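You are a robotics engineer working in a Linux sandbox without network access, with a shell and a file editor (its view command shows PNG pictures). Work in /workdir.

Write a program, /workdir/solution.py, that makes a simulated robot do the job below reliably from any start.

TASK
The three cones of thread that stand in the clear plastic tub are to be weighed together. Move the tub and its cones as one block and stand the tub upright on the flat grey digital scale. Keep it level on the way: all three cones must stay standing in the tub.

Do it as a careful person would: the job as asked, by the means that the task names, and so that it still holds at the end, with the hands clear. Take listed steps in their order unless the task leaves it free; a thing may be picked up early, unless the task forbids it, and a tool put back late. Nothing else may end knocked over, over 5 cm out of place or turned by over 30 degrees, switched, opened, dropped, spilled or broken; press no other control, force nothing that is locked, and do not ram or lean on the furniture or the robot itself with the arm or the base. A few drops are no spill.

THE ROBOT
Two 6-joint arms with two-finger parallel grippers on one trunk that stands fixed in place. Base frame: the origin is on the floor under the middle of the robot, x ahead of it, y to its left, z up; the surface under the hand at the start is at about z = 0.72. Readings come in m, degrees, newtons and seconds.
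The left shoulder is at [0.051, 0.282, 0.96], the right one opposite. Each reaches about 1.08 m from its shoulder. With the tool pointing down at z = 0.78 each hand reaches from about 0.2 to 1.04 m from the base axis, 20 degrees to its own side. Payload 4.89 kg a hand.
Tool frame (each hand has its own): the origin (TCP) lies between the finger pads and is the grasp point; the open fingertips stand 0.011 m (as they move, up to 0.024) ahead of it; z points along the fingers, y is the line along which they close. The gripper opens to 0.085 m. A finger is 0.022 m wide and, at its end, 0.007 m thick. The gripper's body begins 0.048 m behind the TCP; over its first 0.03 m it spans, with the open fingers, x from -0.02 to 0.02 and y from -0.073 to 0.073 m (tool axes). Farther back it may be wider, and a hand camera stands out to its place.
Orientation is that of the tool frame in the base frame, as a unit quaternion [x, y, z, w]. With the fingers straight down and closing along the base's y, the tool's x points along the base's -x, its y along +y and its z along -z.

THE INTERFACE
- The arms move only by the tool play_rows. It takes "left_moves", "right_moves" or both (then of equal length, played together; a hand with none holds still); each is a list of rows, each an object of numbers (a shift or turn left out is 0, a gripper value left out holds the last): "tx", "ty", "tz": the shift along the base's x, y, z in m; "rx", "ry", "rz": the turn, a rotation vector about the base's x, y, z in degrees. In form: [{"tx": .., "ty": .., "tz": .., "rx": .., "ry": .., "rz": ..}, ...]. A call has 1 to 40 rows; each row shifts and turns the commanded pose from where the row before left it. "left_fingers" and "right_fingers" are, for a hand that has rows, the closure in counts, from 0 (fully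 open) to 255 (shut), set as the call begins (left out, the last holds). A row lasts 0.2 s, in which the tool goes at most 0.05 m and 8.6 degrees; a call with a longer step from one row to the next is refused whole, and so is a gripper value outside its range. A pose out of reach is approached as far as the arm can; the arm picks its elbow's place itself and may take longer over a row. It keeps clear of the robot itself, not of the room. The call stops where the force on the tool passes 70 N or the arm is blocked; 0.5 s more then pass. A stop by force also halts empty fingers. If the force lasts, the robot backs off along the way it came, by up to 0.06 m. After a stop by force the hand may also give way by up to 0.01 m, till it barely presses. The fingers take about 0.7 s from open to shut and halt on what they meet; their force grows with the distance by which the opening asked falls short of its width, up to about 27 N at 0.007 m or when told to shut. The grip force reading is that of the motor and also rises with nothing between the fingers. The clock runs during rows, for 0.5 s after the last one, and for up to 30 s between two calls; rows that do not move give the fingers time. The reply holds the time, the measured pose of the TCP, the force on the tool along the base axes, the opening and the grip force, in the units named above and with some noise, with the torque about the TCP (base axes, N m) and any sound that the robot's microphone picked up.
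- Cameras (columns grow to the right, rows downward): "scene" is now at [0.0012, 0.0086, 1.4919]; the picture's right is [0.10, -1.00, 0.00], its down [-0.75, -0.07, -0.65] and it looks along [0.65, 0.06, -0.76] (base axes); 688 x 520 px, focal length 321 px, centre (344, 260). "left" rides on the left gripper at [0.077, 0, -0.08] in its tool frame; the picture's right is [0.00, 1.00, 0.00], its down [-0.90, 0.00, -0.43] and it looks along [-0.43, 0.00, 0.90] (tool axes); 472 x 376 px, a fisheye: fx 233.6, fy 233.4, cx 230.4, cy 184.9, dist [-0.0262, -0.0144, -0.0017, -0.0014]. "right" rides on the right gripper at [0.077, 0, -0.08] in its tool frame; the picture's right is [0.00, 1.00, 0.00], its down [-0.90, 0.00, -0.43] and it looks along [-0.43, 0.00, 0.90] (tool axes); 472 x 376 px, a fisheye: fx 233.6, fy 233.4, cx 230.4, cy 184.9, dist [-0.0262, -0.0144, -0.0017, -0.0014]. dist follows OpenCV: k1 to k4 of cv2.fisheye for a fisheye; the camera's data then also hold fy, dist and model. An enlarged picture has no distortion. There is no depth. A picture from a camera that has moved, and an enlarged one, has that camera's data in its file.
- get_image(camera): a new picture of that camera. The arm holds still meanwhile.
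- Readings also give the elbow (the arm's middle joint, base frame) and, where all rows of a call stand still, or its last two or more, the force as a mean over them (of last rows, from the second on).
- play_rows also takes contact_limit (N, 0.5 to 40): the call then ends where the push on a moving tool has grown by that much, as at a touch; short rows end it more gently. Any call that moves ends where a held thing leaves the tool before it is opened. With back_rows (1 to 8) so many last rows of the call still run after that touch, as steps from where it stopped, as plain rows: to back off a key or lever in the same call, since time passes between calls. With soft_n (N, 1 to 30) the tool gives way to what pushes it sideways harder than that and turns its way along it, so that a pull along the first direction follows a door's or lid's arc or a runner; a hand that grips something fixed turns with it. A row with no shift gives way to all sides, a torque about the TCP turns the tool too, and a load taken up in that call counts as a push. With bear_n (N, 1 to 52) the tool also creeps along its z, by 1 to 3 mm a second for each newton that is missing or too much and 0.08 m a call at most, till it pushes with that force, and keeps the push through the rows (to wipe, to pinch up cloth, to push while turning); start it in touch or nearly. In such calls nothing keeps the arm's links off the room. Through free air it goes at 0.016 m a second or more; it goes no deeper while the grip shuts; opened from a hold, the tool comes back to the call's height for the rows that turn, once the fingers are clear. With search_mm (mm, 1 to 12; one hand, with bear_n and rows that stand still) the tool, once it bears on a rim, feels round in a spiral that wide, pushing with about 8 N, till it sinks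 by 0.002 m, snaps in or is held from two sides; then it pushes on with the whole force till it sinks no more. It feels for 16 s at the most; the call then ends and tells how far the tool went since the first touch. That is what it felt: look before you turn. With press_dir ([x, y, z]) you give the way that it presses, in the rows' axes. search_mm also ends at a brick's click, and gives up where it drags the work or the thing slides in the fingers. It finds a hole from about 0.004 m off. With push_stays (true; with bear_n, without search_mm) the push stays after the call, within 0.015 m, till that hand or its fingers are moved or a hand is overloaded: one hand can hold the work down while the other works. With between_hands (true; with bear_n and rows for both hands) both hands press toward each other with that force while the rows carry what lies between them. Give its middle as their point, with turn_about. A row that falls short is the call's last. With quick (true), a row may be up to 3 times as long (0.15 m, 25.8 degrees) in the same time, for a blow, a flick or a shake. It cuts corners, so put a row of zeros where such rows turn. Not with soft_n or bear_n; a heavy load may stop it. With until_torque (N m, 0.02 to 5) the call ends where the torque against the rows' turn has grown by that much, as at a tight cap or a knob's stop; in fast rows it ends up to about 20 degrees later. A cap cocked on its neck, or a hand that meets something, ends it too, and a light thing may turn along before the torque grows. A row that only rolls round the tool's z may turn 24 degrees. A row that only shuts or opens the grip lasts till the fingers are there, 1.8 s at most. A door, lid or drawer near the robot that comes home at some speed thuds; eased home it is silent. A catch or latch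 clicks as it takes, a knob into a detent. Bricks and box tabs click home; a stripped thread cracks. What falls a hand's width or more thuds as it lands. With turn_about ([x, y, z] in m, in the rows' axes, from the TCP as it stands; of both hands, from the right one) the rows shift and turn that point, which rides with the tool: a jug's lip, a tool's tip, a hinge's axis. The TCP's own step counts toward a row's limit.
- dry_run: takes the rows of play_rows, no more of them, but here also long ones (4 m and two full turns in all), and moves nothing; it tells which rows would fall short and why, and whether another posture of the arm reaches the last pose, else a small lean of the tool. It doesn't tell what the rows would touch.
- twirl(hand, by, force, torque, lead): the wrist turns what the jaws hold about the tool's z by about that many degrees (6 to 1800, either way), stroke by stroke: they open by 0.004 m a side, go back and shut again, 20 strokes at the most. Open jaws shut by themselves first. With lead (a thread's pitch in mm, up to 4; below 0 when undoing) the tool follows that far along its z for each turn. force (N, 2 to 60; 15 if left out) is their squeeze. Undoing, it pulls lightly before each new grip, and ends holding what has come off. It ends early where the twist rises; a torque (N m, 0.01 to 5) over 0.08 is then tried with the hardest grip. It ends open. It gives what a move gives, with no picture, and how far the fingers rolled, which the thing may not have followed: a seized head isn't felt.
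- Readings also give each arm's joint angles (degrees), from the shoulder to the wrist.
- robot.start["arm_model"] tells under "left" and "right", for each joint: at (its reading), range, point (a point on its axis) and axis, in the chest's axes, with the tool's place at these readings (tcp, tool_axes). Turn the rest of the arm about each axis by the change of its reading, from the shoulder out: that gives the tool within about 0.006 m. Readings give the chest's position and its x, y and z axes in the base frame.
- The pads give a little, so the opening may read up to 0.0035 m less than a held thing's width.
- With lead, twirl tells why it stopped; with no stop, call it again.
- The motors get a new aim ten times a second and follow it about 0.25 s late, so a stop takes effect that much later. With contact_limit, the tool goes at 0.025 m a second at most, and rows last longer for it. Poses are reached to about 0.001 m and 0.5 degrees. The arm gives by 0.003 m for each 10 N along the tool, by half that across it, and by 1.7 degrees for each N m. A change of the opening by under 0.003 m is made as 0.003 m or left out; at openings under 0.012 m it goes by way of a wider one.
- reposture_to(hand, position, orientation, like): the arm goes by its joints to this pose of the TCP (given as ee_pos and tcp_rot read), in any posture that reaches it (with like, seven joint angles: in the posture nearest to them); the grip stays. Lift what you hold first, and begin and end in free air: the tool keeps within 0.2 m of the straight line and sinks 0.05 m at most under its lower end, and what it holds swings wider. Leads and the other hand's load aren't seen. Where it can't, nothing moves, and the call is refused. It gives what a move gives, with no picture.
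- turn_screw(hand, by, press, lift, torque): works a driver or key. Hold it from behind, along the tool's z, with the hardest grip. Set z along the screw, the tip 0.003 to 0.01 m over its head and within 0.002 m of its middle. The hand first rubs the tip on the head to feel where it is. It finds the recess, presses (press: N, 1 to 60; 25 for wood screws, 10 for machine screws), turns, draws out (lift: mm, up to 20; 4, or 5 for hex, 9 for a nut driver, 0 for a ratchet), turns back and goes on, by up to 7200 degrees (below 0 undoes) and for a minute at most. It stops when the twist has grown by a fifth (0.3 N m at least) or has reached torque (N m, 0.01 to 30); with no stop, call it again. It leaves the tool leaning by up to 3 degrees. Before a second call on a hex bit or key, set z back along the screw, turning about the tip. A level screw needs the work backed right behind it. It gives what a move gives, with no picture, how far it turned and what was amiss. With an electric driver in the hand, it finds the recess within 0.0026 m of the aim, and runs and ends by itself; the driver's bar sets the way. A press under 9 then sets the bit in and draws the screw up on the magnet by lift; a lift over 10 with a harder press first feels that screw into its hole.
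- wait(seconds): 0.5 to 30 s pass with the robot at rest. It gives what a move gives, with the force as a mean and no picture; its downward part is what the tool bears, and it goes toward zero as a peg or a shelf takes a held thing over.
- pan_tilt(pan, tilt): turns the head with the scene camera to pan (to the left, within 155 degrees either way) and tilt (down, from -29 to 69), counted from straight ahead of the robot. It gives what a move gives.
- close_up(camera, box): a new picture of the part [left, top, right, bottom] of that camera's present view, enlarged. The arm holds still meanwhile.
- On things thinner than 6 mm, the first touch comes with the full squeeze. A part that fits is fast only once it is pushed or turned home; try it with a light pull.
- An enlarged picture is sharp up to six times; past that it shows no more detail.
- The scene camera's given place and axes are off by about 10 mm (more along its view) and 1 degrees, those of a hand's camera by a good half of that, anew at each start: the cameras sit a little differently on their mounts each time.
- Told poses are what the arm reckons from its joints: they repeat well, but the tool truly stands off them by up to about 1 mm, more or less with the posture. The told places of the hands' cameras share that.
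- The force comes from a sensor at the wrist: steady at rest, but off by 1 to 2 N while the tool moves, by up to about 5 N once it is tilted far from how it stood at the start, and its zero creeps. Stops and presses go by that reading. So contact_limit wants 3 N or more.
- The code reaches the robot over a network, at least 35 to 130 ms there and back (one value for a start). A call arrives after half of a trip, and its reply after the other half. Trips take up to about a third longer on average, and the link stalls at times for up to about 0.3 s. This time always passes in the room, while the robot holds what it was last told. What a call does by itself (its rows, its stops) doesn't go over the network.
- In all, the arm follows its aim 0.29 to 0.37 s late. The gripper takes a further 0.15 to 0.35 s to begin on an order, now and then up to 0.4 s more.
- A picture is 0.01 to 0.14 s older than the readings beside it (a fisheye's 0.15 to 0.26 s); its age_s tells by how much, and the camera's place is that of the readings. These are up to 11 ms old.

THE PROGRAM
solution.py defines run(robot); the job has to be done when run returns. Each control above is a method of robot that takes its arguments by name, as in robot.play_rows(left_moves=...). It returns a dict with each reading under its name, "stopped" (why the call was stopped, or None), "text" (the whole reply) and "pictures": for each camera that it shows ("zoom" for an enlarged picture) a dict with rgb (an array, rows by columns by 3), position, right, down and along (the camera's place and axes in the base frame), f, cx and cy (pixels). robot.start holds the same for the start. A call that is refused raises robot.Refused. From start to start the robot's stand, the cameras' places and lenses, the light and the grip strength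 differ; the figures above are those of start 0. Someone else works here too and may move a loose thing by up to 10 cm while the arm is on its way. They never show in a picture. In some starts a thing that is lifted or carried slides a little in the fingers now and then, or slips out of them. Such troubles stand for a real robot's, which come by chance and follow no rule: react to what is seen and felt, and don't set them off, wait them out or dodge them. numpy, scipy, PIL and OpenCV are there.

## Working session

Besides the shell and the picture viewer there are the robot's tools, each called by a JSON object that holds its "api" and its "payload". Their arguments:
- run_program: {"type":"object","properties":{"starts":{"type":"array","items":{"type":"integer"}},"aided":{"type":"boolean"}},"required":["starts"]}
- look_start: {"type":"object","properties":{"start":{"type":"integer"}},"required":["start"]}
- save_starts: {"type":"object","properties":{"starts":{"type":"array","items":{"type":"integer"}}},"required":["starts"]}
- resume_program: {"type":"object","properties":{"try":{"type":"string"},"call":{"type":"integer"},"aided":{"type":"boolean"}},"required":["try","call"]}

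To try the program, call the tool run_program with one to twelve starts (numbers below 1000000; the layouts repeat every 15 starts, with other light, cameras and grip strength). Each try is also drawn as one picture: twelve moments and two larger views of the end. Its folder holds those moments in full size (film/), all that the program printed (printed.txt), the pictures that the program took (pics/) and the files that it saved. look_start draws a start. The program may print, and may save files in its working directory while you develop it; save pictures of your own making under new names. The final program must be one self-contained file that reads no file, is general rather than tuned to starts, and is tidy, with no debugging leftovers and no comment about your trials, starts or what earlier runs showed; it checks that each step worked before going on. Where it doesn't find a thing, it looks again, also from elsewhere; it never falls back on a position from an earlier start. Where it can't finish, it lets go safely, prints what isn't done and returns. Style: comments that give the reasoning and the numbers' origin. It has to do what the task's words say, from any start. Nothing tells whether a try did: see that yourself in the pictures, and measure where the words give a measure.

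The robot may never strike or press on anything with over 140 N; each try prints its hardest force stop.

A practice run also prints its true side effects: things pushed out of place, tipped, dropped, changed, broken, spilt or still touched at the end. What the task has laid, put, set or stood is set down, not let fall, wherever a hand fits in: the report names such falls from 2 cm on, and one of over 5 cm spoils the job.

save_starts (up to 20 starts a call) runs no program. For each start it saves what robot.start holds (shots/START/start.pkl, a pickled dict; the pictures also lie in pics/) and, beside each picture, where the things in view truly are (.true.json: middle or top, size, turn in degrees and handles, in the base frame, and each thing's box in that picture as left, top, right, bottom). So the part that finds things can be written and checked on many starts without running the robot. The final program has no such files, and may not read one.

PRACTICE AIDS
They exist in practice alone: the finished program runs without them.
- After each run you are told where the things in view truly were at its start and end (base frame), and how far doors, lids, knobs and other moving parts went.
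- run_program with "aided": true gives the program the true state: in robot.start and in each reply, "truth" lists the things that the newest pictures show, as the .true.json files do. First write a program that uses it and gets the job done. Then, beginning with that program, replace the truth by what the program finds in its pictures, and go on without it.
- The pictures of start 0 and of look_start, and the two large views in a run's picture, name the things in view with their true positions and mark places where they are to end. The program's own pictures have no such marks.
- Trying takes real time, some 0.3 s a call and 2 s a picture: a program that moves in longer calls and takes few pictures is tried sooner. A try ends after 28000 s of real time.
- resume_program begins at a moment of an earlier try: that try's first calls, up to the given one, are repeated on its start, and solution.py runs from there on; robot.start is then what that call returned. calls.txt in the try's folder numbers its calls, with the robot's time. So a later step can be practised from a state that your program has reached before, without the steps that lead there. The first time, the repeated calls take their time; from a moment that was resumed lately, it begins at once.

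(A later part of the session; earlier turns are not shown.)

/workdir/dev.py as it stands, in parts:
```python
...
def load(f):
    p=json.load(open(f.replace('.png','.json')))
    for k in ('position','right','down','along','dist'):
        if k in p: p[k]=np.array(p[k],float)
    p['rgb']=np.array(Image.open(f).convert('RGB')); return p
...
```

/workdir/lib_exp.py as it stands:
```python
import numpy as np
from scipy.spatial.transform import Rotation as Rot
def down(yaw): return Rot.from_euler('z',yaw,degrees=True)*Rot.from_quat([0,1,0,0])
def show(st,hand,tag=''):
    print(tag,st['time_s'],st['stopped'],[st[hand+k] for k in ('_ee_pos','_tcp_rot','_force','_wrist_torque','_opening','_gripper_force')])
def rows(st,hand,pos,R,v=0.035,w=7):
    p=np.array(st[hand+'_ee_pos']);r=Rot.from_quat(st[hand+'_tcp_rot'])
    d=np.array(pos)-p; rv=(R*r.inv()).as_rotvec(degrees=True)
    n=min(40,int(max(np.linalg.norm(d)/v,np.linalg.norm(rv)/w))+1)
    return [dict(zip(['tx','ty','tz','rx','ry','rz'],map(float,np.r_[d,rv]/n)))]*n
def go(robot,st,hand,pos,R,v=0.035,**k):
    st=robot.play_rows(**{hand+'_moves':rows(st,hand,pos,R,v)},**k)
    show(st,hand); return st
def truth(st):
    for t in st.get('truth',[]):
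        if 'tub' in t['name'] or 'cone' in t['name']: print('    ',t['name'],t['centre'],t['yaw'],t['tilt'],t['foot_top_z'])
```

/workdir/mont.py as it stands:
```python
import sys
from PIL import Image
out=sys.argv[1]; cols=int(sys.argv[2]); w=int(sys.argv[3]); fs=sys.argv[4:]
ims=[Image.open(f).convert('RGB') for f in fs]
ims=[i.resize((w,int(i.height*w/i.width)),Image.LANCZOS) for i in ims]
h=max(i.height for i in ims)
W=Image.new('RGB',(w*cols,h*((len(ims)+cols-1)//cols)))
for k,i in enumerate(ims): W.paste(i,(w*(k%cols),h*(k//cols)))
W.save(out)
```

{"api": "run_program", "payload": {"starts": [0], "aided": true}}

```text
start 0: the program ran to its end; ended at 103 s after 61 calls; force stops 0; side effects: none; picture: runs/005_start0/film.png
truly, at the start (base frame, m): closet tub middle [0.877, -0.184, 0.776], turned 45.0 degrees; parcel scale pan top [0.656, 0.119, 0.738], turned -45.0 degrees; cone of thread middle [0.827, -0.233, 0.766], turned -45.0 degrees; parcel scale middle [0.643, 0.106, 0.729], turned -45.0 degrees; parcel scale tare button middle [0.622, 0.006, 0.739], slid to -0.0 (shut 0.0, open 0.002); cone of thread middle [0.877, -0.184, 0.772], turned -45.0 degrees; rolled socks middle [0.7, 0.46, 0.75], turned -25.0 degrees; folded baby t-shirt middle [0.47, 0.456, 0.729], turned -44.0 degrees; cone of thread middle [0.926, -0.134, 0.766], turned -45.0 degrees; cash box key middle [0.891, 0.329, 0.752], turned to 90.0 degrees (shut 0.0, open 90.0)
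truly, at the end (base frame, m): closet tub middle [0.878, -0.183, 0.776], turned 45.0 degrees; parcel scale pan top [0.656, 0.119, 0.738], turned -45.0 degrees; cone of thread middle [0.881, -0.186, 0.772], turned -45.0 degrees; cone of thread middle [0.832, -0.237, 0.766], turned -44.0 degrees; cone of thread middle [0.931, -0.137, 0.766], turned -46.0 degrees; parcel scale tare button middle [0.622, 0.006, 0.739], slid to -0.0 (shut 0.0, open 0.002); clothes peg middle [1.032, -0.014, 0.725], turned -35.0 degrees; parcel scale middle [0.643, 0.106, 0.729], turned -45.0 degrees; folded baby t-shirt middle [0.47, 0.456, 0.729], turned -44.0 degrees; tumbler middle [1.124, -0.064, 0.766], turned -45.0 degrees; rubber stamp middle [0.94, 0.177, 0.759], turned -40.0 degrees; ink pad middle [1.035, 0.116, 0.728], turned -45.0 degrees; marker pen middle [1.16, -0.184, 0.729], turned 25.0 degrees; rolled socks middle [0.7, 0.46, 0.75], turned -25.0 degrees; ink pad lid middle [1.087, 0.168, 0.729], turned to 180.0 degrees (shut 0.0, open 180.0)
truly, parts that move: parcel scale tare button slides from 0 (shut) to 2 (open) mm: -0 at the start, -0 to -0 on the way, -0 at the end; cash box key turns from 0 (shut) to 90 (open) degrees: 90 at the start, 90 to 90 on the way, 90 at the end; ink pad lid turns from 0 (shut) to 180 (open) degrees: 180 at the start, 180 to 180 on the way, 180 at the end
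0.183, 0.776] 45.0 0 [0.72, 0.832]
 63.8 None [[0.8051, -0.1103, 0.8765], [-0.383, 0.922, -0.057, 0.024], [0.4, -0.3, 0.3], [0.03, 0.04, -0.01], 0.0489, 0.1]
    out [0.877, -0.183, 0.776] 45.0 0 [0.72, 0.832]
===== 9 0.792
 64.8 None [[0.8054, -0.1113, 0.8707], [-0.382, 0.921, -0.073, 0.029], [-0.1, 0.0, 0.7], [0.01, 0.02, 0.01], 0.0489, 0.1]
 68.7 None [[0.8143, -0.1196, 0.7925], [-0.382, 0.921, -0.073, 0.029], [0.3, -0.2, 0.7], [0.05, 0.06, 0.0], 0.0489, 0.0]
shut 70.8 None [[0.8139, -0.1197, 0.7926], [-0.382, 0.92, -0.075, 0.032], [0.0, 1.0, 1.0], [-0.32, 0.04, -0.09], 0.012, 23.2]
    shut [0.878, -0.185, 0.776] 45.0 0 [0.72, 0.832]
 73.5 None [[0.8137, -0.1198, 0.8317], [-0.378, 0.923, -0.07, 0.028], [0.0, -0.1, -4.8], [0.36, 0.36, 0.0], 0.012, 23.0]
    up [0.876, -0.185, 0.809] 45.0 4 [0.746, 0.872]
 76.6 None [[0.8135, -0.1191, 0.7929], [-0.382, 0.919, -0.086, 0.037], [-0.8, 1.5, 4.3], [-0.33, -0.2, -0.04], 0.0116, 23.6]
    down [0.878, -0.184, 0.776] 45.0 0 [0.72, 0.832]
open 79.4 None [[0.813, -0.1194, 0.793], [-0.382, 0.919, -0.091, 0.039], [0.4, -0.4, 0.7], [0.07, 0.08, 0.0], 0.0484, 0.0]
    open [0.877, -0.184, 0.776] 45.0 0 [0.72, 0.832]
 84.2 None [[0.8061, -0.1121, 0.8681], [-0.384, 0.922, -0.054, 0.025], [0.3, -0.2, 0.0], [0.02, 0.06, -0.01], 0.0484, 0.0]
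    out [0.877, -0.184, 0.776] 45.0 0 [0.72, 0.832]
===== 0 0.797
 85.1 None [[0.8124, -0.1193, 0.8765], [-0.38, 0.925, -0.003, -0.002], [-0.6, 0.4, 0.1], [-0.06, -0.06, 0.0], 0.0484, 0.2]
 89.0 None [[0.8126, -0.1197, 0.7977], [-0.384, 0.923, 0.003, -0.002], [0.0, 0.1, 0.9], [-0.03, 0.01, 0.01], 0.0484, 0.2]
shut 90.7 None [[0.8139, -0.1203, 0.7995], [-0.383, 0.923, -0.011, 0.005], [1.9, -2.0, 2.4], [-0.71, -0.62, -0.02], 0.0188, 20.9]
    shut [0.879, -0.185, 0.777] 45.0 0 [0.72, 0.833]
 93.5 None [[0.8113, -0.1187, 0.8341], [-0.381, 0.924, 0.016, -0.007], [0.4, -0.1, -4.3], [0.05, 0.24, 0.03], 0.012, 23.2]
    up [0.871, -0.179, 0.792] 45.0 13 [0.714, 0.869]
 96.2 None [[0.813, -0.1184, 0.8016], [-0.383, 0.923, -0.023, 0.013], [-2.3, 2.3, 8.0], [-0.94, -0.94, -0.01], 0.016, 21.9]
    down [0.878, -0.183, 0.777] 45.0 1 [0.719, 0.835]
open 98.2 None [[0.8123, -0.1189, 0.7966], [-0.384, 0.924, -0.001, 0.001], [0.1, 0.1, 0.6], [-0.02, 0.03, 0.0], 0.0489, 0.1]
    open [0.878, -0.183, 0.776] 45.0 0 [0.72, 0.832]
 103.1 None [[0.8122, -0.119, 0.8764], [-0.384, 0.924, -0.001, 0.001], [-0.2, 0.1, -0.7], [-0.02, -0.02, -0.01], 0.0489, 0.0]
    out [0.878, -0.183, 0.776] 45.0 0 [0.72, 0.832]
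```

```bash
cd /workdir; R=$(ls -d runs/* | tail -1); cat $R/printed.txt
```

```text
 1.7 None [[0.4495, 0.3502, 1.0496], [0.0, 1.0, -0.001, 0.002], [0.1, 0.0, -0.2], [0.0, 0.01, 0.02], 0.0853, 0.0]
===== 0 0.828
 3.8 None [[0.8075, -0.1141, 0.9076], [-0.382, 0.924, -0.002, -0.004], [-0.3, -0.1, 0.2], [0.0, -0.05, -0.02], 0.0484, 0.1]
 7.7 None [[0.8077, -0.1155, 0.828], [-0.381, 0.925, 0.002, 0.003], [0.2, 0.1, 0.6], [-0.01, 0.03, -0.01], 0.048, 0.1]
shut 9.6 None [[0.8077, -0.1154, 0.8283], [-0.383, 0.924, -0.003, 0.005], [0.1, -0.1, 0.8], [-0.04, -0.25, 0.11], 0.0164, 26.9]
    shut [0.877, -0.184, 0.776] 45.0 0 [0.72, 0.832]
 12.6 None [[0.8079, -0.1145, 0.8681], [-0.382, 0.924, 0.01, -0.004], [-0.2, -0.4, -5.1], [0.35, 0.3, -0.02], 0.0148, 26.7]
    up [0.868, -0.174, 0.794] 45.0 13 [0.715, 0.873]
 15.6 None [[0.8072, -0.1141, 0.8296], [-0.384, 0.923, -0.015, 0.008], [-1.3, 0.4, 2.7], [-0.17, -0.3, 0.06], 0.016, 26.9]
    down [0.877, -0.183, 0.776] 45.0 0 [0.72, 0.832]
open 18.4 None [[0.8071, -0.1144, 0.8297], [-0.383, 0.923, -0.022, 0.011], [-0.3, 0.2, 0.2], [-0.04, -0.04, 0.0], 0.0489, 0.1]
    open [0.877, -0.183, 0.776] 45.0 0 [0.72, 0.832]
 23.1 None [[0.8077, -0.1143, 0.9045], [-0.383, 0.923, 0.015, -0.007], [-0.3, -0.4, -0.5], [0.05, -0.04, -0.01], 0.0489, 0.1]
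    out [0.877, -0.183, 0.776] 45.0 0 [0.72, 0.832]
===== 0 0.818
 24.1 None [[0.8087, -0.1139, 0.8982], [-0.384, 0.924, 0.005, -0.002], [-0.4, 0.5, 0.8], [-0.08, -0.04, -0.01], 0.0489, 0.0]
 28.0 None [[0.8085, -0.1157, 0.8178], [-0.384, 0.924, -0.002, 0.001], [0.2, 0.0, 0.8], [0.0, 0.05, 0.0], 0.0489, 0.0]
shut 29.9 None [[0.8085, -0.1156, 0.8181], [-0.383, 0.924, -0.008, 0.004], [-0.1, -0.5, 1.0], [-0.28, -0.32, -0.02], 0.0172, 26.7]
    shut [0.877, -0.183, 0.776] 45.0 0 [0.72, 0.832]
 32.9 None [[0.8083, -0.1141, 0.8573], [-0.383, 0.924, 0.007, -0.004], [0.2, 0.1, -4.8], [0.31, 0.35, -0.01], 0.0144, 27.1]
    up [0.868, -0.173, 0.794] 45.0 14 [0.714, 0.873]
 35.8 None [[0.8091, -0.1141, 0.8199], [-0.382, 0.924, -0.02, 0.009], [-0.8, 1.6, 4.5], [-0.48, -0.68, 0.05], 0.0164, 26.4]
    down [0.877, -0.182, 0.777] 45.0 1 [0.72, 0.834]
open 38.4 None [[0.8088, -0.1142, 0.8205], [-0.382, 0.923, -0.032, 0.015], [0.1, -0.5, 0.0], [0.07, 0.02, 0.0], 0.048, 0.1]
    open [0.877, -0.182, 0.776] 45.0 0 [0.72, 0.832]
 43.2 None [[0.8083, -0.1143, 0.8944], [-0.383, 0.924, 0.001, 0.0], [0.5, 0.3, -0.5], [-0.04, 0.08, 0.0], 0.048, 0.1]
    out [0.877, -0.182, 0.776] 45.0 0 [0.72, 0.832]
===== 9 0.8
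 44.3 None [[0.8038, -0.1094, 0.8795], [-0.381, 0.921, -0.072, 0.031], [0.2, 0.4, 0.5], [-0.05, 0.03, 0.0], 0.048, 0.2]
 48.3 None [[0.8127, -0.1167, 0.7995], [-0.381, 0.921, -0.072, 0.031], [0.8, 0.2, 0.9], [-0.01, 0.14, -0.02], 0.048, 0.0]
shut 50.4 None [[0.8128, -0.1168, 0.7997], [-0.381, 0.921, -0.074, 0.031], [0.5, 0.0, 1.8], [-0.15, 0.28, -0.05], 0.012, 24.0]
    shut [0.878, -0.183, 0.776] 45.0 0 [0.72, 0.832]
 53.3 None [[0.8126, -0.118, 0.8399], [-0.381, 0.921, -0.072, 0.028], [0.4, 0.1, -5.6], [0.29, 0.4, -0.01], 0.0127, 23.1]
    up [0.872, -0.178, 0.796] 45.0 12 [0.719, 0.873]
 56.2 None [[0.8127, -0.1175, 0.801], [-0.381, 0.92, -0.083, 0.033], [-0.8, 1.1, 1.7], [-0.12, -0.23, 0.06], 0.012, 23.7]
    down [0.878, -0.183, 0.776] 45.0 0 [0.72, 0.833]
open 59.1 None [[0.8119, -0.1177, 0.8001], [-0.381, 0.92, -0.087, 0.035], [0.4, -0.4, 0.7], [0.06, 0.09, 0.01], 0.0489, 0.1]
    open [0.877, -0.183, 0.776] 45.0 0 [0.72, 0.832]
 63.8 None [[0.8051, -0.1103, 0.8765], [-0.383, 0.922, -0.057, 0.024], [0.4, -0.3, 0.3], [0.03, 0.04, -0.01], 0.0489, 0.1]
    out [0.877, -0.183, 0.776] 45.0 0 [0.72, 0.832]
===== 9 0.792
 64.8 None [[0.8054, -0.1113, 0.8707], [-0.382, 0.921, -0.073, 0.029], [-0.1, 0.0, 0.7], [0.01, 0.02, 0.01], 0.0489, 0.1]
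 68.7 None [[0.8143, -0.1196, 0.7925], [-0.382, 0.921, -0.073, 0.029], [0.3, -0.2, 0.7], [0.05, 0.06, 0.0], 0.0489, 0.0]
shut 70.8 None [[0.8139, -0.1197, 0.7926], [-0.382, 0.92, -0.075, 0.032], [0.0, 1.0, 1.0], [-0.32, 0.04, -0.09], 0.012, 23.2]
    shut [0.878, -0.185, 0.776] 45.0 0 [0.72, 0.832]
 73.5 None [[0.8137, -0.1198, 0.8317], [-0.378, 0.923, -0.07, 0.028], [0.0, -0.1, -4.8], [0.36, 0.36, 0.0], 0.012, 23.0]
    up [0.876, -0.185, 0.809] 45.0 4 [0.746, 0.872]
 76.6 None [[0.8135, -0.1191, 0.7929], [-0.382, 0.919, -0.086, 0.037], [-0.8, 1.5, 4.3], [-0.33, -0.2, -0.04], 0.0116, 23.6]
    down [0.878, -0.184, 0.776] 45.0 0 [0.72, 0.832]
open 79.4 None [[0.813, -0.1194, 0.793], [-0.382, 0.919, -0.091, 0.039], [0.4, -0.4, 0.7], [0.07, 0.08, 0.0], 0.0484, 0.0]
    open [0.877, -0.184, 0.776] 45.0 0 [0.72, 0.832]
 84.2 None [[0.8061, -0.1121, 0.8681], [-0.384, 0.922, -0.054, 0.025], [0.3, -0.2, 0.0], [0.02, 0.06, -0.01], 0.0484, 0.0]
    out [0.877, -0.184, 0.776] 45.0 0 [0.72, 0.832]
===== 0 0.797
 85.1 None [[0.8124, -0.1193, 0.8765], [-0.38, 0.925, -0.003, -0.002], [-0.6, 0.4, 0.1], [-0.06, -0.06, 0.0], 0.0484, 0.2]
 89.0 None [[0.8126, -0.1197, 0.7977], [-0.384, 0.923, 0.003, -0.002], [0.0, 0.1, 0.9], [-0.03, 0.01, 0.01], 0.0484, 0.2]
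shut 90.7 None [[0.8139, -0.1203, 0.7995], [-0.383, 0.923, -0.011, 0.005], [1.9, -2.0, 2.4], [-0.71, -0.62, -0.02], 0.0188, 20.9]
    shut [0.879, -0.185, 0.777] 45.0 0 [0.72, 0.833]
 93.5 None [[0.8113, -0.1187, 0.8341], [-0.381, 0.924, 0.016, -0.007], [0.4, -0.1, -4.3], [0.05, 0.24, 0.03], 0.012, 23.2]
    up [0.871, -0.179, 0.792] 45.0 13 [0.714, 0.869]
 96.2 None [[0.813, -0.1184, 0.8016], [-0.383, 0.923, -0.023, 0.013], [-2.3, 2.3, 8.0], [-0.94, -0.94, -0.01], 0.016, 21.9]
    down [0.878, -0.183, 0.777] 45.0 1 [0.719, 0.835]
open 98.2 None [[0.8123, -0.1189, 0.7966], [-0.384, 0.924, -0.001, 0.001], [0.1, 0.1, 0.6], [-0.02, 0.03, 0.0], 0.0489, 0.1]
    open [0.878, -0.183, 0.776] 45.0 0 [0.72, 0.832]
 103.1 None [[0.8122, -0.119, 0.8764], [-0.384, 0.924, -0.001, 0.001], [-0.2, 0.1, -0.7], [-0.02, -0.02, -0.01], 0.0489, 0.0]
    out [0.878, -0.183, 0.776] 45.0 0 [0.72, 0.832]
```

```bash
cd /workdir; cat > kin.py <<'EOF'
import numpy as np,pickle
from scipy.spatial.transform import Rotation as Rot
from scipy.optimize import least_squares
S=pickle.load(open('shots/0/start.pkl','rb'))
def fk(hand,q,pts=False):
    m=S['arm_model'][hand]; R=np.eye(3); t=np.zeros(3); P=[]
    for i in range(7):
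        a=np.array(m['axis'][i]); p=np.array(m['point'][i]); P.append(R@p+t+[0,0,.96])
        if i==2: continue
        r=Rot.from_rotvec(a*np.radians(q[i]-m['at'][i])).as_matrix()
        t=R@(p-r@p)+t; R=R@r
    o=(R@np.array(m['tcp'])+t+[0,0,.96],R@np.array(m['tool_axes']).T)
    return o+(P,) if pts else o
def ik(hand,p,R,q0=None):
    m=S['arm_model'][hand]; idx=[0,1,3,4,5,6]
    q=np.array(q0 if q0 is not None else [10,50,0,50,100,90,0],float)
    lo=np.array([m['range'][i][0] for i in idx]); hi=np.array([m['range'][i][1] for i in idx])
    def f(x):
        q[idx]=x; a,b=fk(hand,q)
        return np.r_[a-p,0.3*Rot.from_matrix(b@R.as_matrix().T).as_rotvec()]
    s=least_squares(f,np.clip(q[idx],lo+.1,hi-.1),bounds=(lo,hi)); f(s.x)
    return q.copy(),np.linalg.norm(s.fun)
def down(yaw): return Rot.from_euler('z',yaw,degrees=True)*Rot.from_quat([0,1,0,0])
if __name__=='__main__':
    u=np.array([1,1,0])/2**.5; v=np.array([-1,1,0])/2**.5
    for c in ([0.877,-0.184],[0.912,-0.148],[0.948,-0.113]):
      print(c)
      for hand,s in (('left',1),('right',-1)):
        for out in (10,0,-10):
            row=[]
            for back in (0,10,20,30):
                g=np.r_[c,0.81]+v*s*0.092
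                R=Rot.from_rotvec(-v*np.radians(back))*Rot.from_rotvec(-u*s*np.radians(out))*down(45)
                q,e=ik(hand,g,R); row.append('el %5.1f err %.3f'%(q[3],e))
            print(hand,'out',out,row)
EOF
python3 kin.py
```

```text
[0.877, -0.184]
left out 10 ['el  35.6 err 0.000', 'el  38.2 err 0.000', 'el  40.0 err 0.000', 'el  40.8 err 0.000']
left out 0 ['el   2.0 err 0.003', 'el  10.3 err 0.000', 'el  16.4 err 0.000', 'el  19.4 err 0.000']
left out -10 ['el   2.0 err 0.036', 'el   2.0 err 0.031', 'el   2.0 err 0.027', 'el   2.0 err 0.024']
right out 10 ['el   2.0 err 0.002', 'el  32.6 err 0.000', 'el  46.4 err 0.000', 'el  56.0 err 0.000']
right out 0 ['el  27.4 err 0.000', 'el  43.8 err 0.000', 'el  54.9 err 0.000', 'el  63.0 err 0.000']
right out -10 ['el  39.2 err 0.000', 'el  51.7 err 0.000', 'el  61.0 err 0.000', 'el  68.0 err 0.000']
[0.912, -0.148]
left out 10 ['el  31.0 err 0.000', 'el  35.0 err 0.000', 'el  37.8 err 0.000', 'el  39.5 err 0.000']
left out 0 ['el   2.0 err 0.009', 'el   2.0 err 0.003', 'el  11.3 err 0.000', 'el  17.2 err 0.000']
left out -10 ['el   2.0 err 0.042', 'el   2.0 err 0.035', 'el   2.0 err 0.030', 'el   2.0 err 0.026']
right out 10 ['el   2.0 err 0.033', 'el   2.0 err 0.005', 'el  29.4 err 0.000', 'el  42.9 err 0.000']
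right out 0 ['el   2.0 err 0.014', 'el  23.9 err 0.000', 'el  40.8 err 0.000', 'el  51.1 err 0.000']
right out -10 ['el  11.6 err 0.000', 'el  35.6 err 0.000', 'el  48.1 err 0.000', 'el  56.7 err 0.000']
[0.948, -0.113]
left out 10 ['el  23.0 err 0.000', 'el  29.3 err 0.000', 'el  33.5 err 0.000', 'el  36.2 err 0.000']
left out 0 ['el   2.0 err 0.019', 'el   2.0 err 0.011', 'el   2.0 err 0.004', 'el   8.9 err 0.000']
left out -10 ['el   2.0 err 0.052', 'el   2.0 err 0.043', 'el   2.0 err 0.036', 'el   2.0 err 0.030']
right out 10 ['el   2.0 err 0.065', 'el   2.0 err 0.037', 'el   2.0 err 0.011', 'el  22.4 err 0.000']
right out 0 ['el   2.0 err 0.047', 'el   2.0 err 0.020', 'el  16.7 err 0.000', 'el  35.0 err 0.000']
right out -10 ['el   2.0 err 0.031', 'el   2.0 err 0.004', 'el  29.8 err 0.000', 'el  42.2 err 0.000']
```

```bash
cd /workdir; cp lib_exp.py solution.py; cat >> solution.py <<'EOF'
def run(robot):
    st=robot.start
    st=go(robot,st,'left',[0.35,0.2,1.0],down(0))
    r=robot.close_up(camera='scene',box=[90,60,330,240])
    st=go(robot,st,'left',[0.33,0.45,1.0],down(0))
    R=Rot.from_euler('y',-50,degrees=True)*down(0)
    st=go(robot,st,'left',[0.42,0.45,1.05],R)
    robot.get_image(camera='left')
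    st=go(robot,st,'left',[0.42,0.25,1.05],R)
    robot.get_image(camera='left')
    R=Rot.from_euler('z',45,degrees=True)*Rot.from_euler('y',-60,degrees=True)*down(0)
    st=go(robot,st,'right',[0.65,0.0,1.05],R)
    robot.get_image(camera='right')
    R=Rot.from_euler('z',100,degrees=True)*Rot.from_euler('y',-60,degrees=True)*down(0)
    st=go(robot,st,'right',[0.8,0.05,1.05],R)
    robot.get_image(camera='right')
EOF
```

```text
(no output)
```

{"api": "run_program", "payload": {"starts": [0], "aided": true}}

```text
start 0: the program ran to its end; ended at 13 s after 11 calls; force stops 0; side effects: none; picture: runs/006_start0/film.png
truly, at the start (base frame, m): closet tub middle [0.877, -0.184, 0.776], turned 45.0 degrees; parcel scale pan top [0.656, 0.119, 0.738], turned -45.0 degrees; cone of thread middle [0.827, -0.233, 0.766], turned -45.0 degrees; parcel scale middle [0.643, 0.106, 0.729], turned -45.0 degrees; parcel scale tare button middle [0.622, 0.006, 0.739], slid to -0.0 (shut 0.0, open 0.002); cone of thread middle [0.877, -0.184, 0.772], turned -45.0 degrees; rolled socks middle [0.7, 0.46, 0.75], turned -25.0 degrees; folded baby t-shirt middle [0.47, 0.456, 0.729], turned -44.0 degrees; cone of thread middle [0.926, -0.134, 0.766], turned -45.0 degrees; cash box key middle [0.891, 0.329, 0.752], turned to 90.0 degrees (shut 0.0, open 90.0)
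truly, at the end (base frame, m): closet tub middle [0.877, -0.184, 0.776], turned 45.0 degrees; parcel scale pan top [0.656, 0.119, 0.738], turned -45.0 degrees; folded baby t-shirt middle [0.47, 0.456, 0.729], turned -44.0 degrees; rubber stamp middle [0.94, 0.177, 0.759], turned -40.0 degrees; parcel scale middle [0.643, 0.106, 0.729], turned -45.0 degrees; parcel scale tare button middle [0.622, 0.006, 0.739], slid to -0.0 (shut 0.0, open 0.002); cone of thread middle [0.926, -0.134, 0.766], turned -45.0 degrees; cone of thread middle [0.877, -0.184, 0.772], turned -45.0 degrees; ink pad middle [1.035, 0.116, 0.728], turned -45.0 degrees; clothes peg middle [1.032, -0.014, 0.725], turned -35.0 degrees; cone of thread middle [0.827, -0.233, 0.766], turned -45.0 degrees; cash box key middle [0.891, 0.329, 0.752], turned to 90.0 degrees (shut 0.0, open 90.0); rolled socks middle [0.7, 0.46, 0.75], turned -25.0 degrees; iron heat dial middle [0.665, 0.679, 0.81], turned to 0.0 degrees (shut 0.0, open 270.0); ink pad lid middle [1.087, 0.168, 0.729], turned to 180.0 degrees (shut 0.0, open 180.0); cash box lid middle [0.953, 0.387, 0.796], turned to -0.0 degrees (shut 0.0, open 105.0)
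truly, parts that move: parcel scale tare button slides from 0 (shut) to 2 (open) mm: -0 at the start, -0 to -0 on the way, -0 at the end; cash box key turns from 0 (shut) to 90 (open) degrees: 90 at the start, 90 to 90 on the way, 90 at the end; iron heat dial turns from 0 (shut) to 270 (open) degrees: 0 at the start, 0 to 0 on the way, 0 at the end; ink pad lid turns from 0 (shut) to 180 (open) degrees: 180 at the start, 180 to 180 on the way, 180 at the end; cash box lid turns from 0 (shut) to 105 (open) degrees: -0 at the start, -0 to -0 on the way, -0 at the end
 2.1 None [[0.3501, 0.2003, 1.0002], [0.0, 1.0, 0.001, 0.002], [0.4, 0.3, -0.1], [-0.03, 0.07, 0.0], 0.0853, 0.0]
 4.4 None [[0.33, 0.4498, 0.9998], [0.0, 1.0, -0.002, 0.0], [-0.3, -0.1, -0.9], [0.02, -0.05, 0.01], 0.0853, 0.2]
 6.3 None [[0.3876, 0.4494, 1.0323], [0.0, 0.962, 0.001, 0.275], [-0.3, -0.2, 0.0], [0.04, -0.01, 0.03], 0.0853, 0.1]
 7.3 None [[0.3876, 0.4487, 1.0328], [0.0, 0.962, 0.001, 0.275], [-0.2, -0.1, 0.0], [0.03, 0.02, 0.03], 0.0853, 0.0]
 10.2 None [[0.6493, -0.0004, 1.0505], [-0.332, 0.8, 0.19, 0.462], [-2.9, -2.0, -0.5], [0.2, -0.18, -0.05], 0.0853, 0.0]
 12.7 None [[0.7999, 0.0501, 1.0496], [0.664, -0.556, -0.385, -0.319], [-2.7, -1.8, -0.8], [0.22, -0.13, -0.37], 0.0853, 0.0]
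```

```bash
cd /workdir; R=$(ls -d runs/* | tail -1); ls $R/pics; python3 mont.py pics/a.png 3 520 $(ls $R/pics/*.png | tail -n 5)
```

```text
000_left.json
000_left.png
000_right.json
000_right.png
000_scene.json
000_scene.png
002_zoom.json
002_zoom.png
006_left.json
006_left.png
008_left.json
008_left.png
010_right.json
010_right.png
013_right.json
013_right.png
```

View /workdir/pics/a.png

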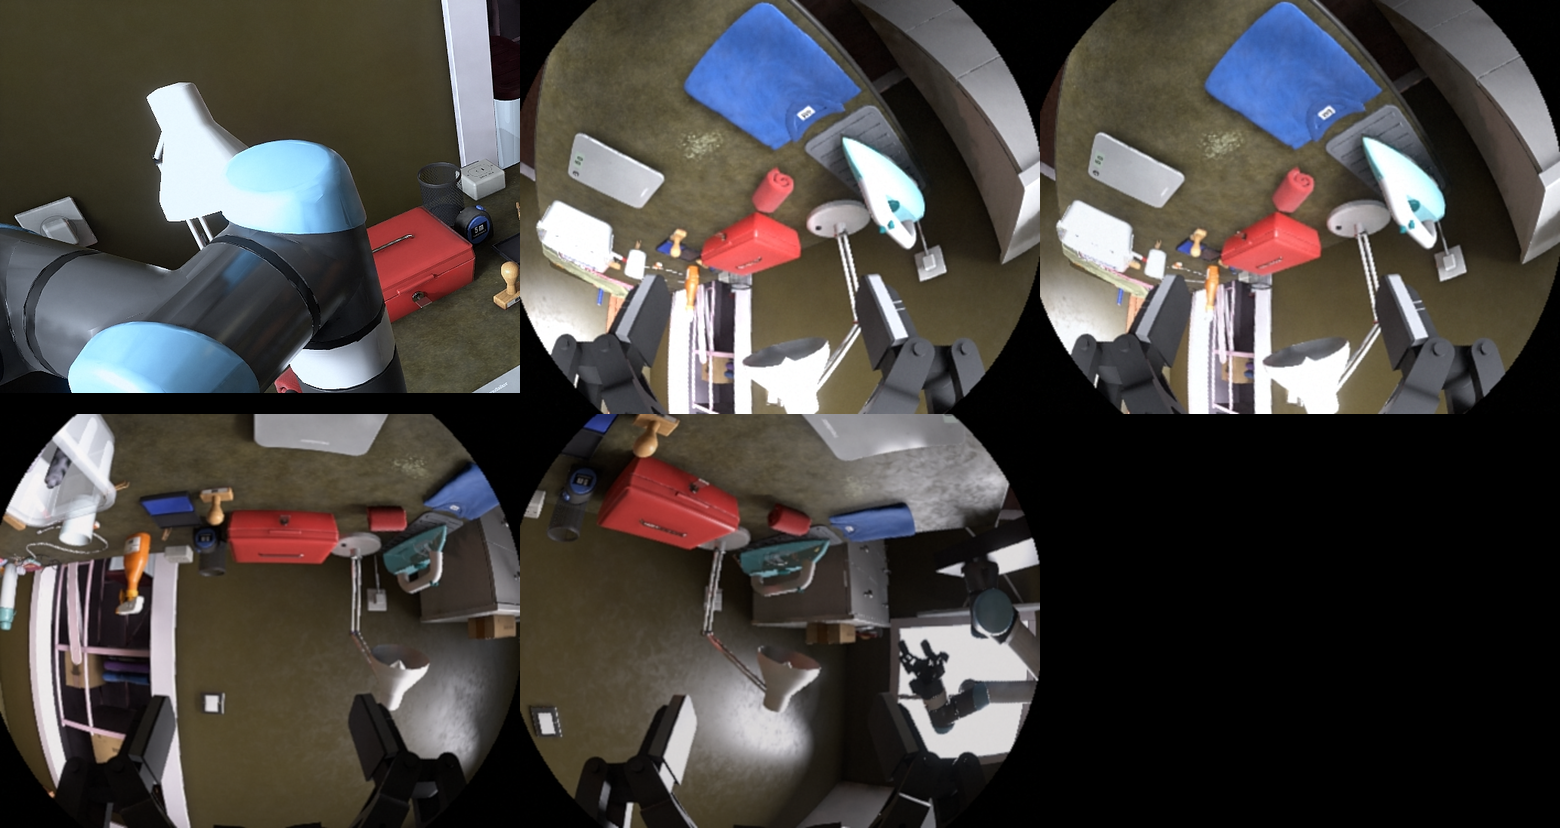

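```bash
cd /workdir; cat > lib_exp2.py <<'EOF'
import numpy as np
from scipy.spatial.transform import Rotation as Rot
def down(yaw): return Rot.from_euler('z',yaw,degrees=True)*Rot.from_quat([0,1,0,0])
def dirv(a): return np.array([np.cos(np.radians(a)),np.sin(np.radians(a)),0])
class B:
    def __init__(s,robot):
        s.r=robot; s.st=robot.start; s.T={}
        s.cmd={h:(np.array(s.st[h+'_ee_pos']),Rot.from_quat(s.st[h+'_tcp_rot'])) for h in ('left','right')}
        s.upd(s.st)
    def upd(s,r):
        s.cones=[]
        for t in r.get('truth',[]):
            s.T[t['name']]=t
            if 'cone' in t['name']: s.cones.append(t['tilt'])
    def look(s,tag,cam='right'):
        s.upd(s.r.get_image(camera=cam)); t=s.T['closet tub']
        print('    ',tag,'tub',t['centre'],t['yaw'],'tilt',t['tilt'],t['foot_top_z'],'pan',s.T['parcel scale pan']['top'],s.T['parcel scale pan']['yaw'],'cones',s.cones)
        return np.array(t['centre']),t['yaw']
    def show(s,hands,tag):
        st=s.st
        for h in hands: print(tag,h[0],st['time_s'],st['stopped'],*[st[h+k] for k in ('_ee_pos','_force','_wrist_torque','_opening','_gripper_force')])
        extra=[l for l in st['text'].split('\n') if not l.startswith(('time_s','left_','right_','chest','head','right joints','left joints'))]
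        if extra: print('   !!',extra)
    def path(s,f,n,tag='',**k):
        rows={}; 
        for i in range(1,n+1):
            for h,(p,R) in f(i/n).items():
                p0,R0=s.cmd[h]
                rows.setdefault(h+'_moves',[]).append(dict(zip(['tx','ty','tz','rx','ry','rz'],map(float,np.r_[p-p0,(R*R0.inv()).as_rotvec(degrees=True)]))))
                s.cmd[h]=(p,R)
        s.st=s.r.play_rows(**rows,**k); hands=list(f(1)); s.show(hands,tag)
        if s.st['stopped']:
            for h in hands: s.cmd[h]=(np.array(s.st[h+'_ee_pos']),Rot.from_quat(s.st[h+'_tcp_rot']))
        return s.st
    def go(s,T,v=0.035,w=7,tag='',**k):
        c=dict(s.cmd); D={h:(np.array(p)-c[h][0],(R*c[h][1].inv()).as_rotvec()) for h,(p,R) in T.items()}
        n=min(40,int(max(max(np.linalg.norm(d)/v,np.degrees(np.linalg.norm(r))/w) for d,r in D.values()))+1)
        return s.path(lambda t:{h:(c[h][0]+d*t,Rot.from_rotvec(r*t)*c[h][1]) for h,(d,r) in D.items()},n,tag,**k)
    def fingers(s,tag,**k):
        s.st=s.r.play_rows(**{h+'_moves':[{}]*3 for h in k},**{h+'_fingers':c for h,c in k.items()}); s.show(list(k),tag)
EOF
cp lib_exp2.py solution.py; cat >> solution.py <<'EOF'
def grip(c,yaw,lift=0,lean=10):
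    u,v=dirv(yaw),dirv(yaw+90)
    return np.r_[c[:2],0.789+lift]+v*0.088, Rot.from_rotvec(-u*np.radians(lean))*down(yaw)
def run(robot):
    b=B(robot)
    c,yaw=np.array(b.T['closet tub']['centre']),45
    b.go({'left':([0.42,0.36,1.05],down(0))},tag='park')
    for k in range(3):
        g,R=grip(c,yaw); z=R.apply([0,0,1])
        b.go({'right':(g-z*0.10,R)},tag='hover',right_fingers=100)
        c2,yaw2=b.look('hover')
        if np.linalg.norm(c2-c)<0.005: break
        c,yaw=c2,yaw2
    b.go({'right':(g,R)},v=0.01,tag='descend',contact_limit=5)
    b.look('down')
    b.fingers('shut',right=255)
    b.go({'right':grip(c,yaw,0.035,13)},v=0.004,tag='lift')
    b.look('lift')
    pan=np.array(b.T['parcel scale pan']['top'])
    for k in range(4):
        f=lambda t:{'right':grip(c+(pan-c)*(k+t)/4,yaw+(135-yaw)*(k+t)/4,0.035,13)}
        b.path(f,12,'carry')
        b.look('carry')
    b.go({'right':grip(pan,135,0.016)},v=0.003,tag='lower')
    b.look('low')
    b.fingers('open',right=100)
    g,R=grip(pan,135,0.016); z=R.apply([0,0,1])
    b.go({'right':(g-z*0.10,R)},v=0.008,tag='out')
    b.look('end')
EOF
```

```text
(no output)
```

{"api": "run_program", "payload": {"starts": [0,1,2,3,4,5,6,7,8,9,10,11], "aided": true}}

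```text
start 0: the program ran to its end; ended at 34 s after 21 calls; force stops 0; side effects: none; picture: runs/007_start0/film.png
truly, at the start (base frame, m): closet tub middle [0.877, -0.184, 0.776], turned 45.0 degrees; parcel scale pan top [0.656, 0.119, 0.738], turned -45.0 degrees; cone of thread middle [0.827, -0.233, 0.766], turned -45.0 degrees; parcel scale middle [0.643, 0.106, 0.729], turned -45.0 degrees; parcel scale tare button middle [0.622, 0.006, 0.739], slid to -0.0 (shut 0.0, open 0.002); cone of thread middle [0.877, -0.184, 0.772], turned -45.0 degrees; rolled socks middle [0.7, 0.46, 0.75], turned -25.0 degrees; folded baby t-shirt middle [0.47, 0.456, 0.729], turned -44.0 degrees; cone of thread middle [0.926, -0.134, 0.766], turned -45.0 degrees; cash box key middle [0.891, 0.329, 0.752], turned to 90.0 degrees (shut 0.0, open 90.0)
truly, at the end (base frame, m): closet tub middle [0.658, 0.12, 0.794], turned 135.0 degrees; parcel scale pan top [0.656, 0.119, 0.738], turned -45.0 degrees; cone of thread middle [0.658, 0.12, 0.79], turned 45.0 degrees; parcel scale tare button middle [0.622, 0.006, 0.739], slid to -0.0 (shut 0.0, open 0.002); cone of thread middle [0.609, 0.17, 0.784], turned 45.0 degrees; cone of thread middle [0.707, 0.071, 0.784], turned 45.0 degrees; parcel scale middle [0.643, 0.106, 0.729], turned -45.0 degrees; folded baby t-shirt middle [0.47, 0.456, 0.729], turned -44.0 degrees; rubber stamp middle [0.94, 0.177, 0.759], turned -40.0 degrees; rolled socks middle [0.7, 0.46, 0.75], turned -25.0 degrees; cash box key middle [0.891, 0.329, 0.752], turned to 90.0 degrees (shut 0.0, open 90.0)
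truly, parts that move: parcel scale tare button slides from 0 (shut) to 2 (open) mm: -0 at the start, -0 to -0 on the way, -0 at the end; cash box key turns from 0 (shut) to 90 (open) degrees: 90 at the start, 90 to 90 on the way, 90 at the end; ink pad lid turns from 0 (shut) to 180 (open) degrees: 180 at the start, 180 to 180 on the way, 180 at the end
park l 1.9 None [0.4196, 0.3602, 1.05] [0.4, -0.1, 0.2] [0.03, 0.05, -0.01] 0.0853 0.0
hover r 4.0 None [0.8028, -0.1091, 0.8875] [0.5, -0.2, 0.3] [0.03, 0.07, -0.01] 0.0524 0.2
     hover tub [0.877, -0.184, 0.776] 45.0 tilt 0 [0.72, 0.832] pan [0.656, 0.119, 0.738] -45.0 cones [0, 0, 0]
descend r 8.7 None [0.8147, -0.1215, 0.7892] [0.5, -0.1, 0.7] [0.02, 0.09, 0.0] 0.0524 0.1
     down tub [0.877, -0.184, 0.776] 45.0 tilt 0 [0.72, 0.832] pan [0.656, 0.119, 0.738] -45.0 cones [0, 0, 0]
shut r 10.9 None [0.8151, -0.1217, 0.7894] [1.4, -1.3, 0.5] [-0.12, -0.03, 0.0] 0.012 23.5
lift r 13.4 None [0.8142, -0.1217, 0.8242] [0.4, -0.4, -5.0] [0.41, 0.42, -0.01] 0.0116 23.3
     lift tub [0.878, -0.186, 0.812] 45.0 tilt 1 [0.754, 0.87] pan [0.656, 0.119, 0.738] -45.0 cones [1, 1, 1]
carry r 16.5 None [0.7399, -0.0747, 0.8242] [1.0, -0.3, -4.8] [0.25, 0.6, 0.0] 0.0116 23.5
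     carry tub [0.824, -0.11, 0.812] 68.0 tilt 1 [0.754, 0.87] pan [0.656, 0.119, 0.738] -45.0 cones [1, 1, 1]
carry r 19.7 None [0.6782, -0.0328, 0.8245] [0.9, -0.5, -5.0] [0.07, 0.64, 0.02] 0.0116 23.6
     carry tub [0.769, -0.033, 0.812] 90.0 tilt 1 [0.754, 0.87] pan [0.656, 0.119, 0.738] -45.0 cones [1, 1, 1]
carry r 22.9 None [0.6299, 0.0097, 0.8238] [-0.5, -0.9, -5.5] [-0.05, 0.39, 0.02] 0.012 23.1
     carry tub [0.714, 0.044, 0.811] 112.0 tilt 1 [0.754, 0.869] pan [0.656, 0.119, 0.738] -45.0 cones [1, 1, 1]
carry r 26.0 None [0.5935, 0.0567, 0.8244] [-0.8, -0.6, -5.2] [-0.26, 0.25, 0.0] 0.012 23.4
     carry tub [0.658, 0.121, 0.812] 135.0 tilt 1 [0.754, 0.87] pan [0.656, 0.119, 0.738] -45.0 cones [1, 1, 1]
lower r 28.2 None [0.5932, 0.0565, 0.8076] [0.1, -0.4, 0.1] [0.05, -0.12, -0.04] 0.0116 23.5
     low tub [0.658, 0.12, 0.794] 135.0 tilt 0 [0.738, 0.85] pan [0.656, 0.119, 0.738] -45.0 cones [0, 0, 0]
open r 30.8 None [0.593, 0.0563, 0.8078] [-0.6, -0.4, -0.2] [0.07, -0.07, 0.0] 0.0517 0.0
out r 34.1 None [0.5822, 0.0452, 0.9047] [-0.8, -0.2, 0.1] [0.05, -0.09, -0.01] 0.0517 0.0
     end tub [0.658, 0.12, 0.794] 135.0 tilt 0 [0.738, 0.85] pan [0.656, 0.119, 0.738] -45.0 cones [0, 0, 0]

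start 1: the program ran to its end; ended at 36 s after 21 calls; force stops 0; side effects: none; picture: runs/007_start1/film.png
truly, at the start (base frame, m): closet tub middle [0.948, -0.113, 0.776], turned 45.0 degrees; parcel scale pan top [0.727, 0.19, 0.738], turned -45.0 degrees; parcel scale middle [0.714, 0.177, 0.729], turned -45.0 degrees; folded baby t-shirt middle [0.541, 0.527, 0.729], turned -44.0 degrees; rolled socks middle [0.771, 0.53, 0.75], turned -25.0 degrees; parcel scale tare button middle [0.692, 0.077, 0.739], slid to -0.0 (shut 0.0, open 0.002); cone of thread middle [0.898, -0.163, 0.766], turned -45.0 degrees; cash box key middle [0.962, 0.399, 0.752], turned to 90.0 degrees (shut 0.0, open 90.0); cone of thread middle [0.948, -0.113, 0.772], turned -45.0 degrees
truly, at the end (base frame, m): closet tub middle [0.728, 0.192, 0.794], turned 135.0 degrees; parcel scale pan top [0.727, 0.19, 0.738], turned -45.0 degrees; cone of thread middle [0.728, 0.192, 0.79], turned 45.0 degrees; parcel scale tare button middle [0.692, 0.077, 0.739], slid to -0.0 (shut 0.0, open 0.002); cone of thread middle [0.679, 0.241, 0.784], turned 45.0 degrees; cone of thread middle [0.778, 0.142, 0.784], turned 45.0 degrees; parcel scale middle [0.714, 0.177, 0.729], turned -45.0 degrees; folded baby t-shirt middle [0.541, 0.527, 0.729], turned -44.0 degrees; rubber stamp middle [1.011, 0.247, 0.759], turned -40.0 degrees; cash box key middle [0.962, 0.399, 0.752], turned to 90.0 degrees (shut 0.0, open 90.0)
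truly, parts that move: parcel scale tare button slides from 0 (shut) to 2 (open) mm: -0 at the start, -0 to -0 on the way, -0 at the end; cash box key turns from 0 (shut) to 90 (open) degrees: 90 at the start, 90 to 90 on the way, 90 at the end; ink pad lid turns from 0 (shut) to 180 (open) degrees: 180 at the start, 180 to 180 on the way, 180 at the end
park l 1.9 None [0.42, 0.3602, 1.0494] [0.4, -0.1, 0.0] [0.03, 0.06, -0.02] 0.0853 0.1
hover r 5.0 None [0.8729, -0.0386, 0.8873] [-0.1, -0.6, -0.3] [0.09, -0.01, 0.04] 0.0524 0.0
     hover tub [0.948, -0.113, 0.776] 45.0 tilt 0 [0.72, 0.832] pan [0.727, 0.19, 0.738] -45.0 cones [0, 0, 0]
descend r 9.8 None [0.8846, -0.0507, 0.7895] [0.1, -0.2, -0.2] [0.04, 0.03, 0.03] 0.0521 0.0
     down tub [0.948, -0.113, 0.776] 45.0 tilt 0 [0.72, 0.832] pan [0.727, 0.19, 0.738] -45.0 cones [0, 0, 0]
shut r 12.2 None [0.8847, -0.0506, 0.7894] [0.2, -0.8, -0.1] [0.13, -0.26, -0.01] 0.0121 32.1
lift r 14.8 None [0.8847, -0.0507, 0.8239] [-0.2, -0.3, -6.3] [0.39, 0.3, 0.02] 0.0115 32.5
     lift tub [0.949, -0.115, 0.813] 45.0 tilt 2 [0.753, 0.873] pan [0.727, 0.19, 0.738] -45.0 cones [2, 2, 2]
carry r 18.1 None [0.8111, -0.0037, 0.8241] [0.2, -0.2, -6.1] [0.24, 0.45, 0.03] 0.0115 32.3
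     carry tub [0.895, -0.039, 0.813] 68.0 tilt 2 [0.754, 0.872] pan [0.727, 0.19, 0.738] -45.0 cones [2, 2, 2]
carry r 21.3 None [0.7486, 0.0383, 0.8246] [0.3, -0.5, -5.7] [0.09, 0.51, 0.04] 0.0115 32.6
     carry tub [0.84, 0.038, 0.814] 90.0 tilt 2 [0.755, 0.873] pan [0.727, 0.19, 0.738] -45.0 cones [2, 2, 2]
carry r 24.5 None [0.6995, 0.0807, 0.8243] [0.6, -0.1, -6.3] [-0.14, 0.5, 0.04] 0.0115 32.4
     carry tub [0.784, 0.116, 0.814] 112.0 tilt 2 [0.755, 0.873] pan [0.727, 0.19, 0.738] -45.0 cones [2, 2, 2]
carry r 27.7 None [0.664, 0.1273, 0.8238] [0.1, -0.4, -6.1] [-0.26, 0.32, 0.05] 0.0124 32.4
     carry tub [0.728, 0.191, 0.809] 135.0 tilt 0 [0.752, 0.867] pan [0.727, 0.19, 0.738] -45.0 cones [0, 0, 0]
lower r 29.9 None [0.6643, 0.1277, 0.808] [0.8, -0.4, -0.4] [0.27, -0.16, 0.05] 0.0115 32.5
     low tub [0.728, 0.192, 0.794] 135.0 tilt 0 [0.738, 0.85] pan [0.727, 0.19, 0.738] -45.0 cones [0, 0, 0]
open r 32.1 None [0.6638, 0.1277, 0.8081] [0.1, 0.5, -0.4] [-0.05, 0.0, 0.02] 0.0515 0.1
out r 35.5 None [0.6522, 0.1162, 0.9049] [0.2, 0.2, -0.7] [-0.01, 0.01, 0.01] 0.0515 0.0
     end tub [0.728, 0.192, 0.794] 135.0 tilt 0 [0.738, 0.85] pan [0.727, 0.19, 0.738] -45.0 cones [0, 0, 0]

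start 2: the program ran to its end; ended at 36 s after 21 calls; force stops 0; side effects: none; picture: runs/007_start2/film.png
truly, at the start (base frame, m): closet tub middle [0.912, -0.148, 0.776], turned 45.0 degrees; parcel scale pan top [0.692, 0.154, 0.738], turned -45.0 degrees; parcel scale middle [0.679, 0.141, 0.729], turned -45.0 degrees; parcel scale tare button middle [0.657, 0.042, 0.739], slid to -0.0 (shut 0.0, open 0.002); folded baby t-shirt middle [0.506, 0.491, 0.729], turned -44.0 degrees; cone of thread middle [0.863, -0.198, 0.766], turned -45.0 degrees
truly, at the end (base frame, m): closet tub middle [0.693, 0.156, 0.794], turned 135.0 degrees; parcel scale pan top [0.692, 0.154, 0.738], turned -45.0 degrees; cone of thread middle [0.693, 0.156, 0.79], turned 45.0 degrees; parcel scale tare button middle [0.657, 0.042, 0.739], slid to -0.0 (shut 0.0, open 0.002); cone of thread middle [0.644, 0.206, 0.784], turned 45.0 degrees; cone of thread middle [0.743, 0.107, 0.784], turned 45.0 degrees; parcel scale middle [0.679, 0.141, 0.729], turned -45.0 degrees; folded baby t-shirt middle [0.506, 0.491, 0.729], turned -44.0 degrees; rubber stamp middle [0.976, 0.212, 0.759], turned -40.0 degrees; cash box key middle [0.926, 0.364, 0.752], turned to 90.0 degrees (shut 0.0, open 90.0)
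truly, parts that move: parcel scale tare button slides from 0 (shut) to 2 (open) mm: -0 at the start, -0 to -0 on the way, -0 at the end; ink pad lid turns from 0 (shut) to 180 (open) degrees: 180 at the start, 180 to 180 on the way, 180 at the end; cash box key turns from 0 (shut) to 90 (open) degrees: 90 at the start, 90 to 90 on the way, 90 at the end
park l 2.1 None [0.4199, 0.3597, 1.0504] [-0.4, -0.6, -0.3] [0.07, -0.06, 0.01] 0.0853 0.0
hover r 5.1 None [0.8369, -0.0727, 0.8876] [-0.5, 0.1, 1.1] [0.0, -0.09, 0.01] 0.0525 0.1
     hover tub [0.912, -0.148, 0.776] 45.0 tilt 0 [0.72, 0.832] pan [0.692, 0.154, 0.738] -45.0 cones [0, 0, 0]
descend r 10.0 None [0.8492, -0.0848, 0.7894] [-0.8, 0.8, 0.8] [-0.09, -0.1, 0.0] 0.052 0.0
     down tub [0.912, -0.148, 0.776] 45.0 tilt 0 [0.72, 0.832] pan [0.692, 0.154, 0.738] -45.0 cones [0, 0, 0]
shut r 12.1 None [0.8494, -0.0849, 0.7893] [0.0, -0.2, 0.5] [-0.14, -0.27, 0.0] 0.012 21.1
lift r 14.7 None [0.8491, -0.0853, 0.8238] [-1.2, 0.8, -4.6] [0.26, 0.17, 0.0] 0.0117 21.5
     lift tub [0.912, -0.149, 0.812] 45.0 tilt 1 [0.754, 0.869] pan [0.692, 0.154, 0.738] -45.0 cones [1, 1, 1]
carry r 17.9 None [0.7743, -0.0383, 0.8243] [-0.4, 0.7, -4.2] [0.1, 0.39, -0.02] 0.0117 21.6
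     carry tub [0.858, -0.073, 0.812] 68.0 tilt 1 [0.754, 0.87] pan [0.692, 0.154, 0.738] -45.0 cones [1, 1, 1]
carry r 21.2 None [0.713, 0.0041, 0.8241] [-0.3, 0.3, -4.3] [-0.02, 0.44, 0.0] 0.0117 21.5
     carry tub [0.803, 0.004, 0.812] 90.0 tilt 1 [0.754, 0.869] pan [0.692, 0.154, 0.738] -45.0 cones [1, 1, 1]
carry r 24.4 None [0.6649, 0.0452, 0.8243] [0.7, 0.3, -5.0] [-0.22, 0.53, 0.0] 0.0117 21.4
     carry tub [0.749, 0.08, 0.812] 112.0 tilt 1 [0.755, 0.87] pan [0.692, 0.154, 0.738] -45.0 cones [1, 1, 1]
carry r 27.6 None [0.6288, 0.0923, 0.8239] [-0.1, 0.6, -5.5] [-0.42, 0.3, -0.02] 0.012 21.2
     carry tub [0.693, 0.156, 0.812] 135.0 tilt 1 [0.754, 0.869] pan [0.692, 0.154, 0.738] -45.0 cones [1, 1, 1]
lower r 29.8 None [0.6295, 0.0923, 0.8082] [-1.6, -0.4, 0.1] [0.11, -0.28, 0.02] 0.0117 21.6
     low tub [0.693, 0.157, 0.794] 135.0 tilt 0 [0.738, 0.851] pan [0.692, 0.154, 0.738] -45.0 cones [0, 0, 0]
open r 32.5 None [0.6295, 0.0923, 0.8083] [0.0, -0.1, 0.0] [0.03, -0.01, 0.01] 0.0515 0.1
out r 35.8 None [0.6173, 0.0808, 0.9041] [0.2, 0.8, -0.5] [-0.09, -0.01, -0.03] 0.0515 0.1
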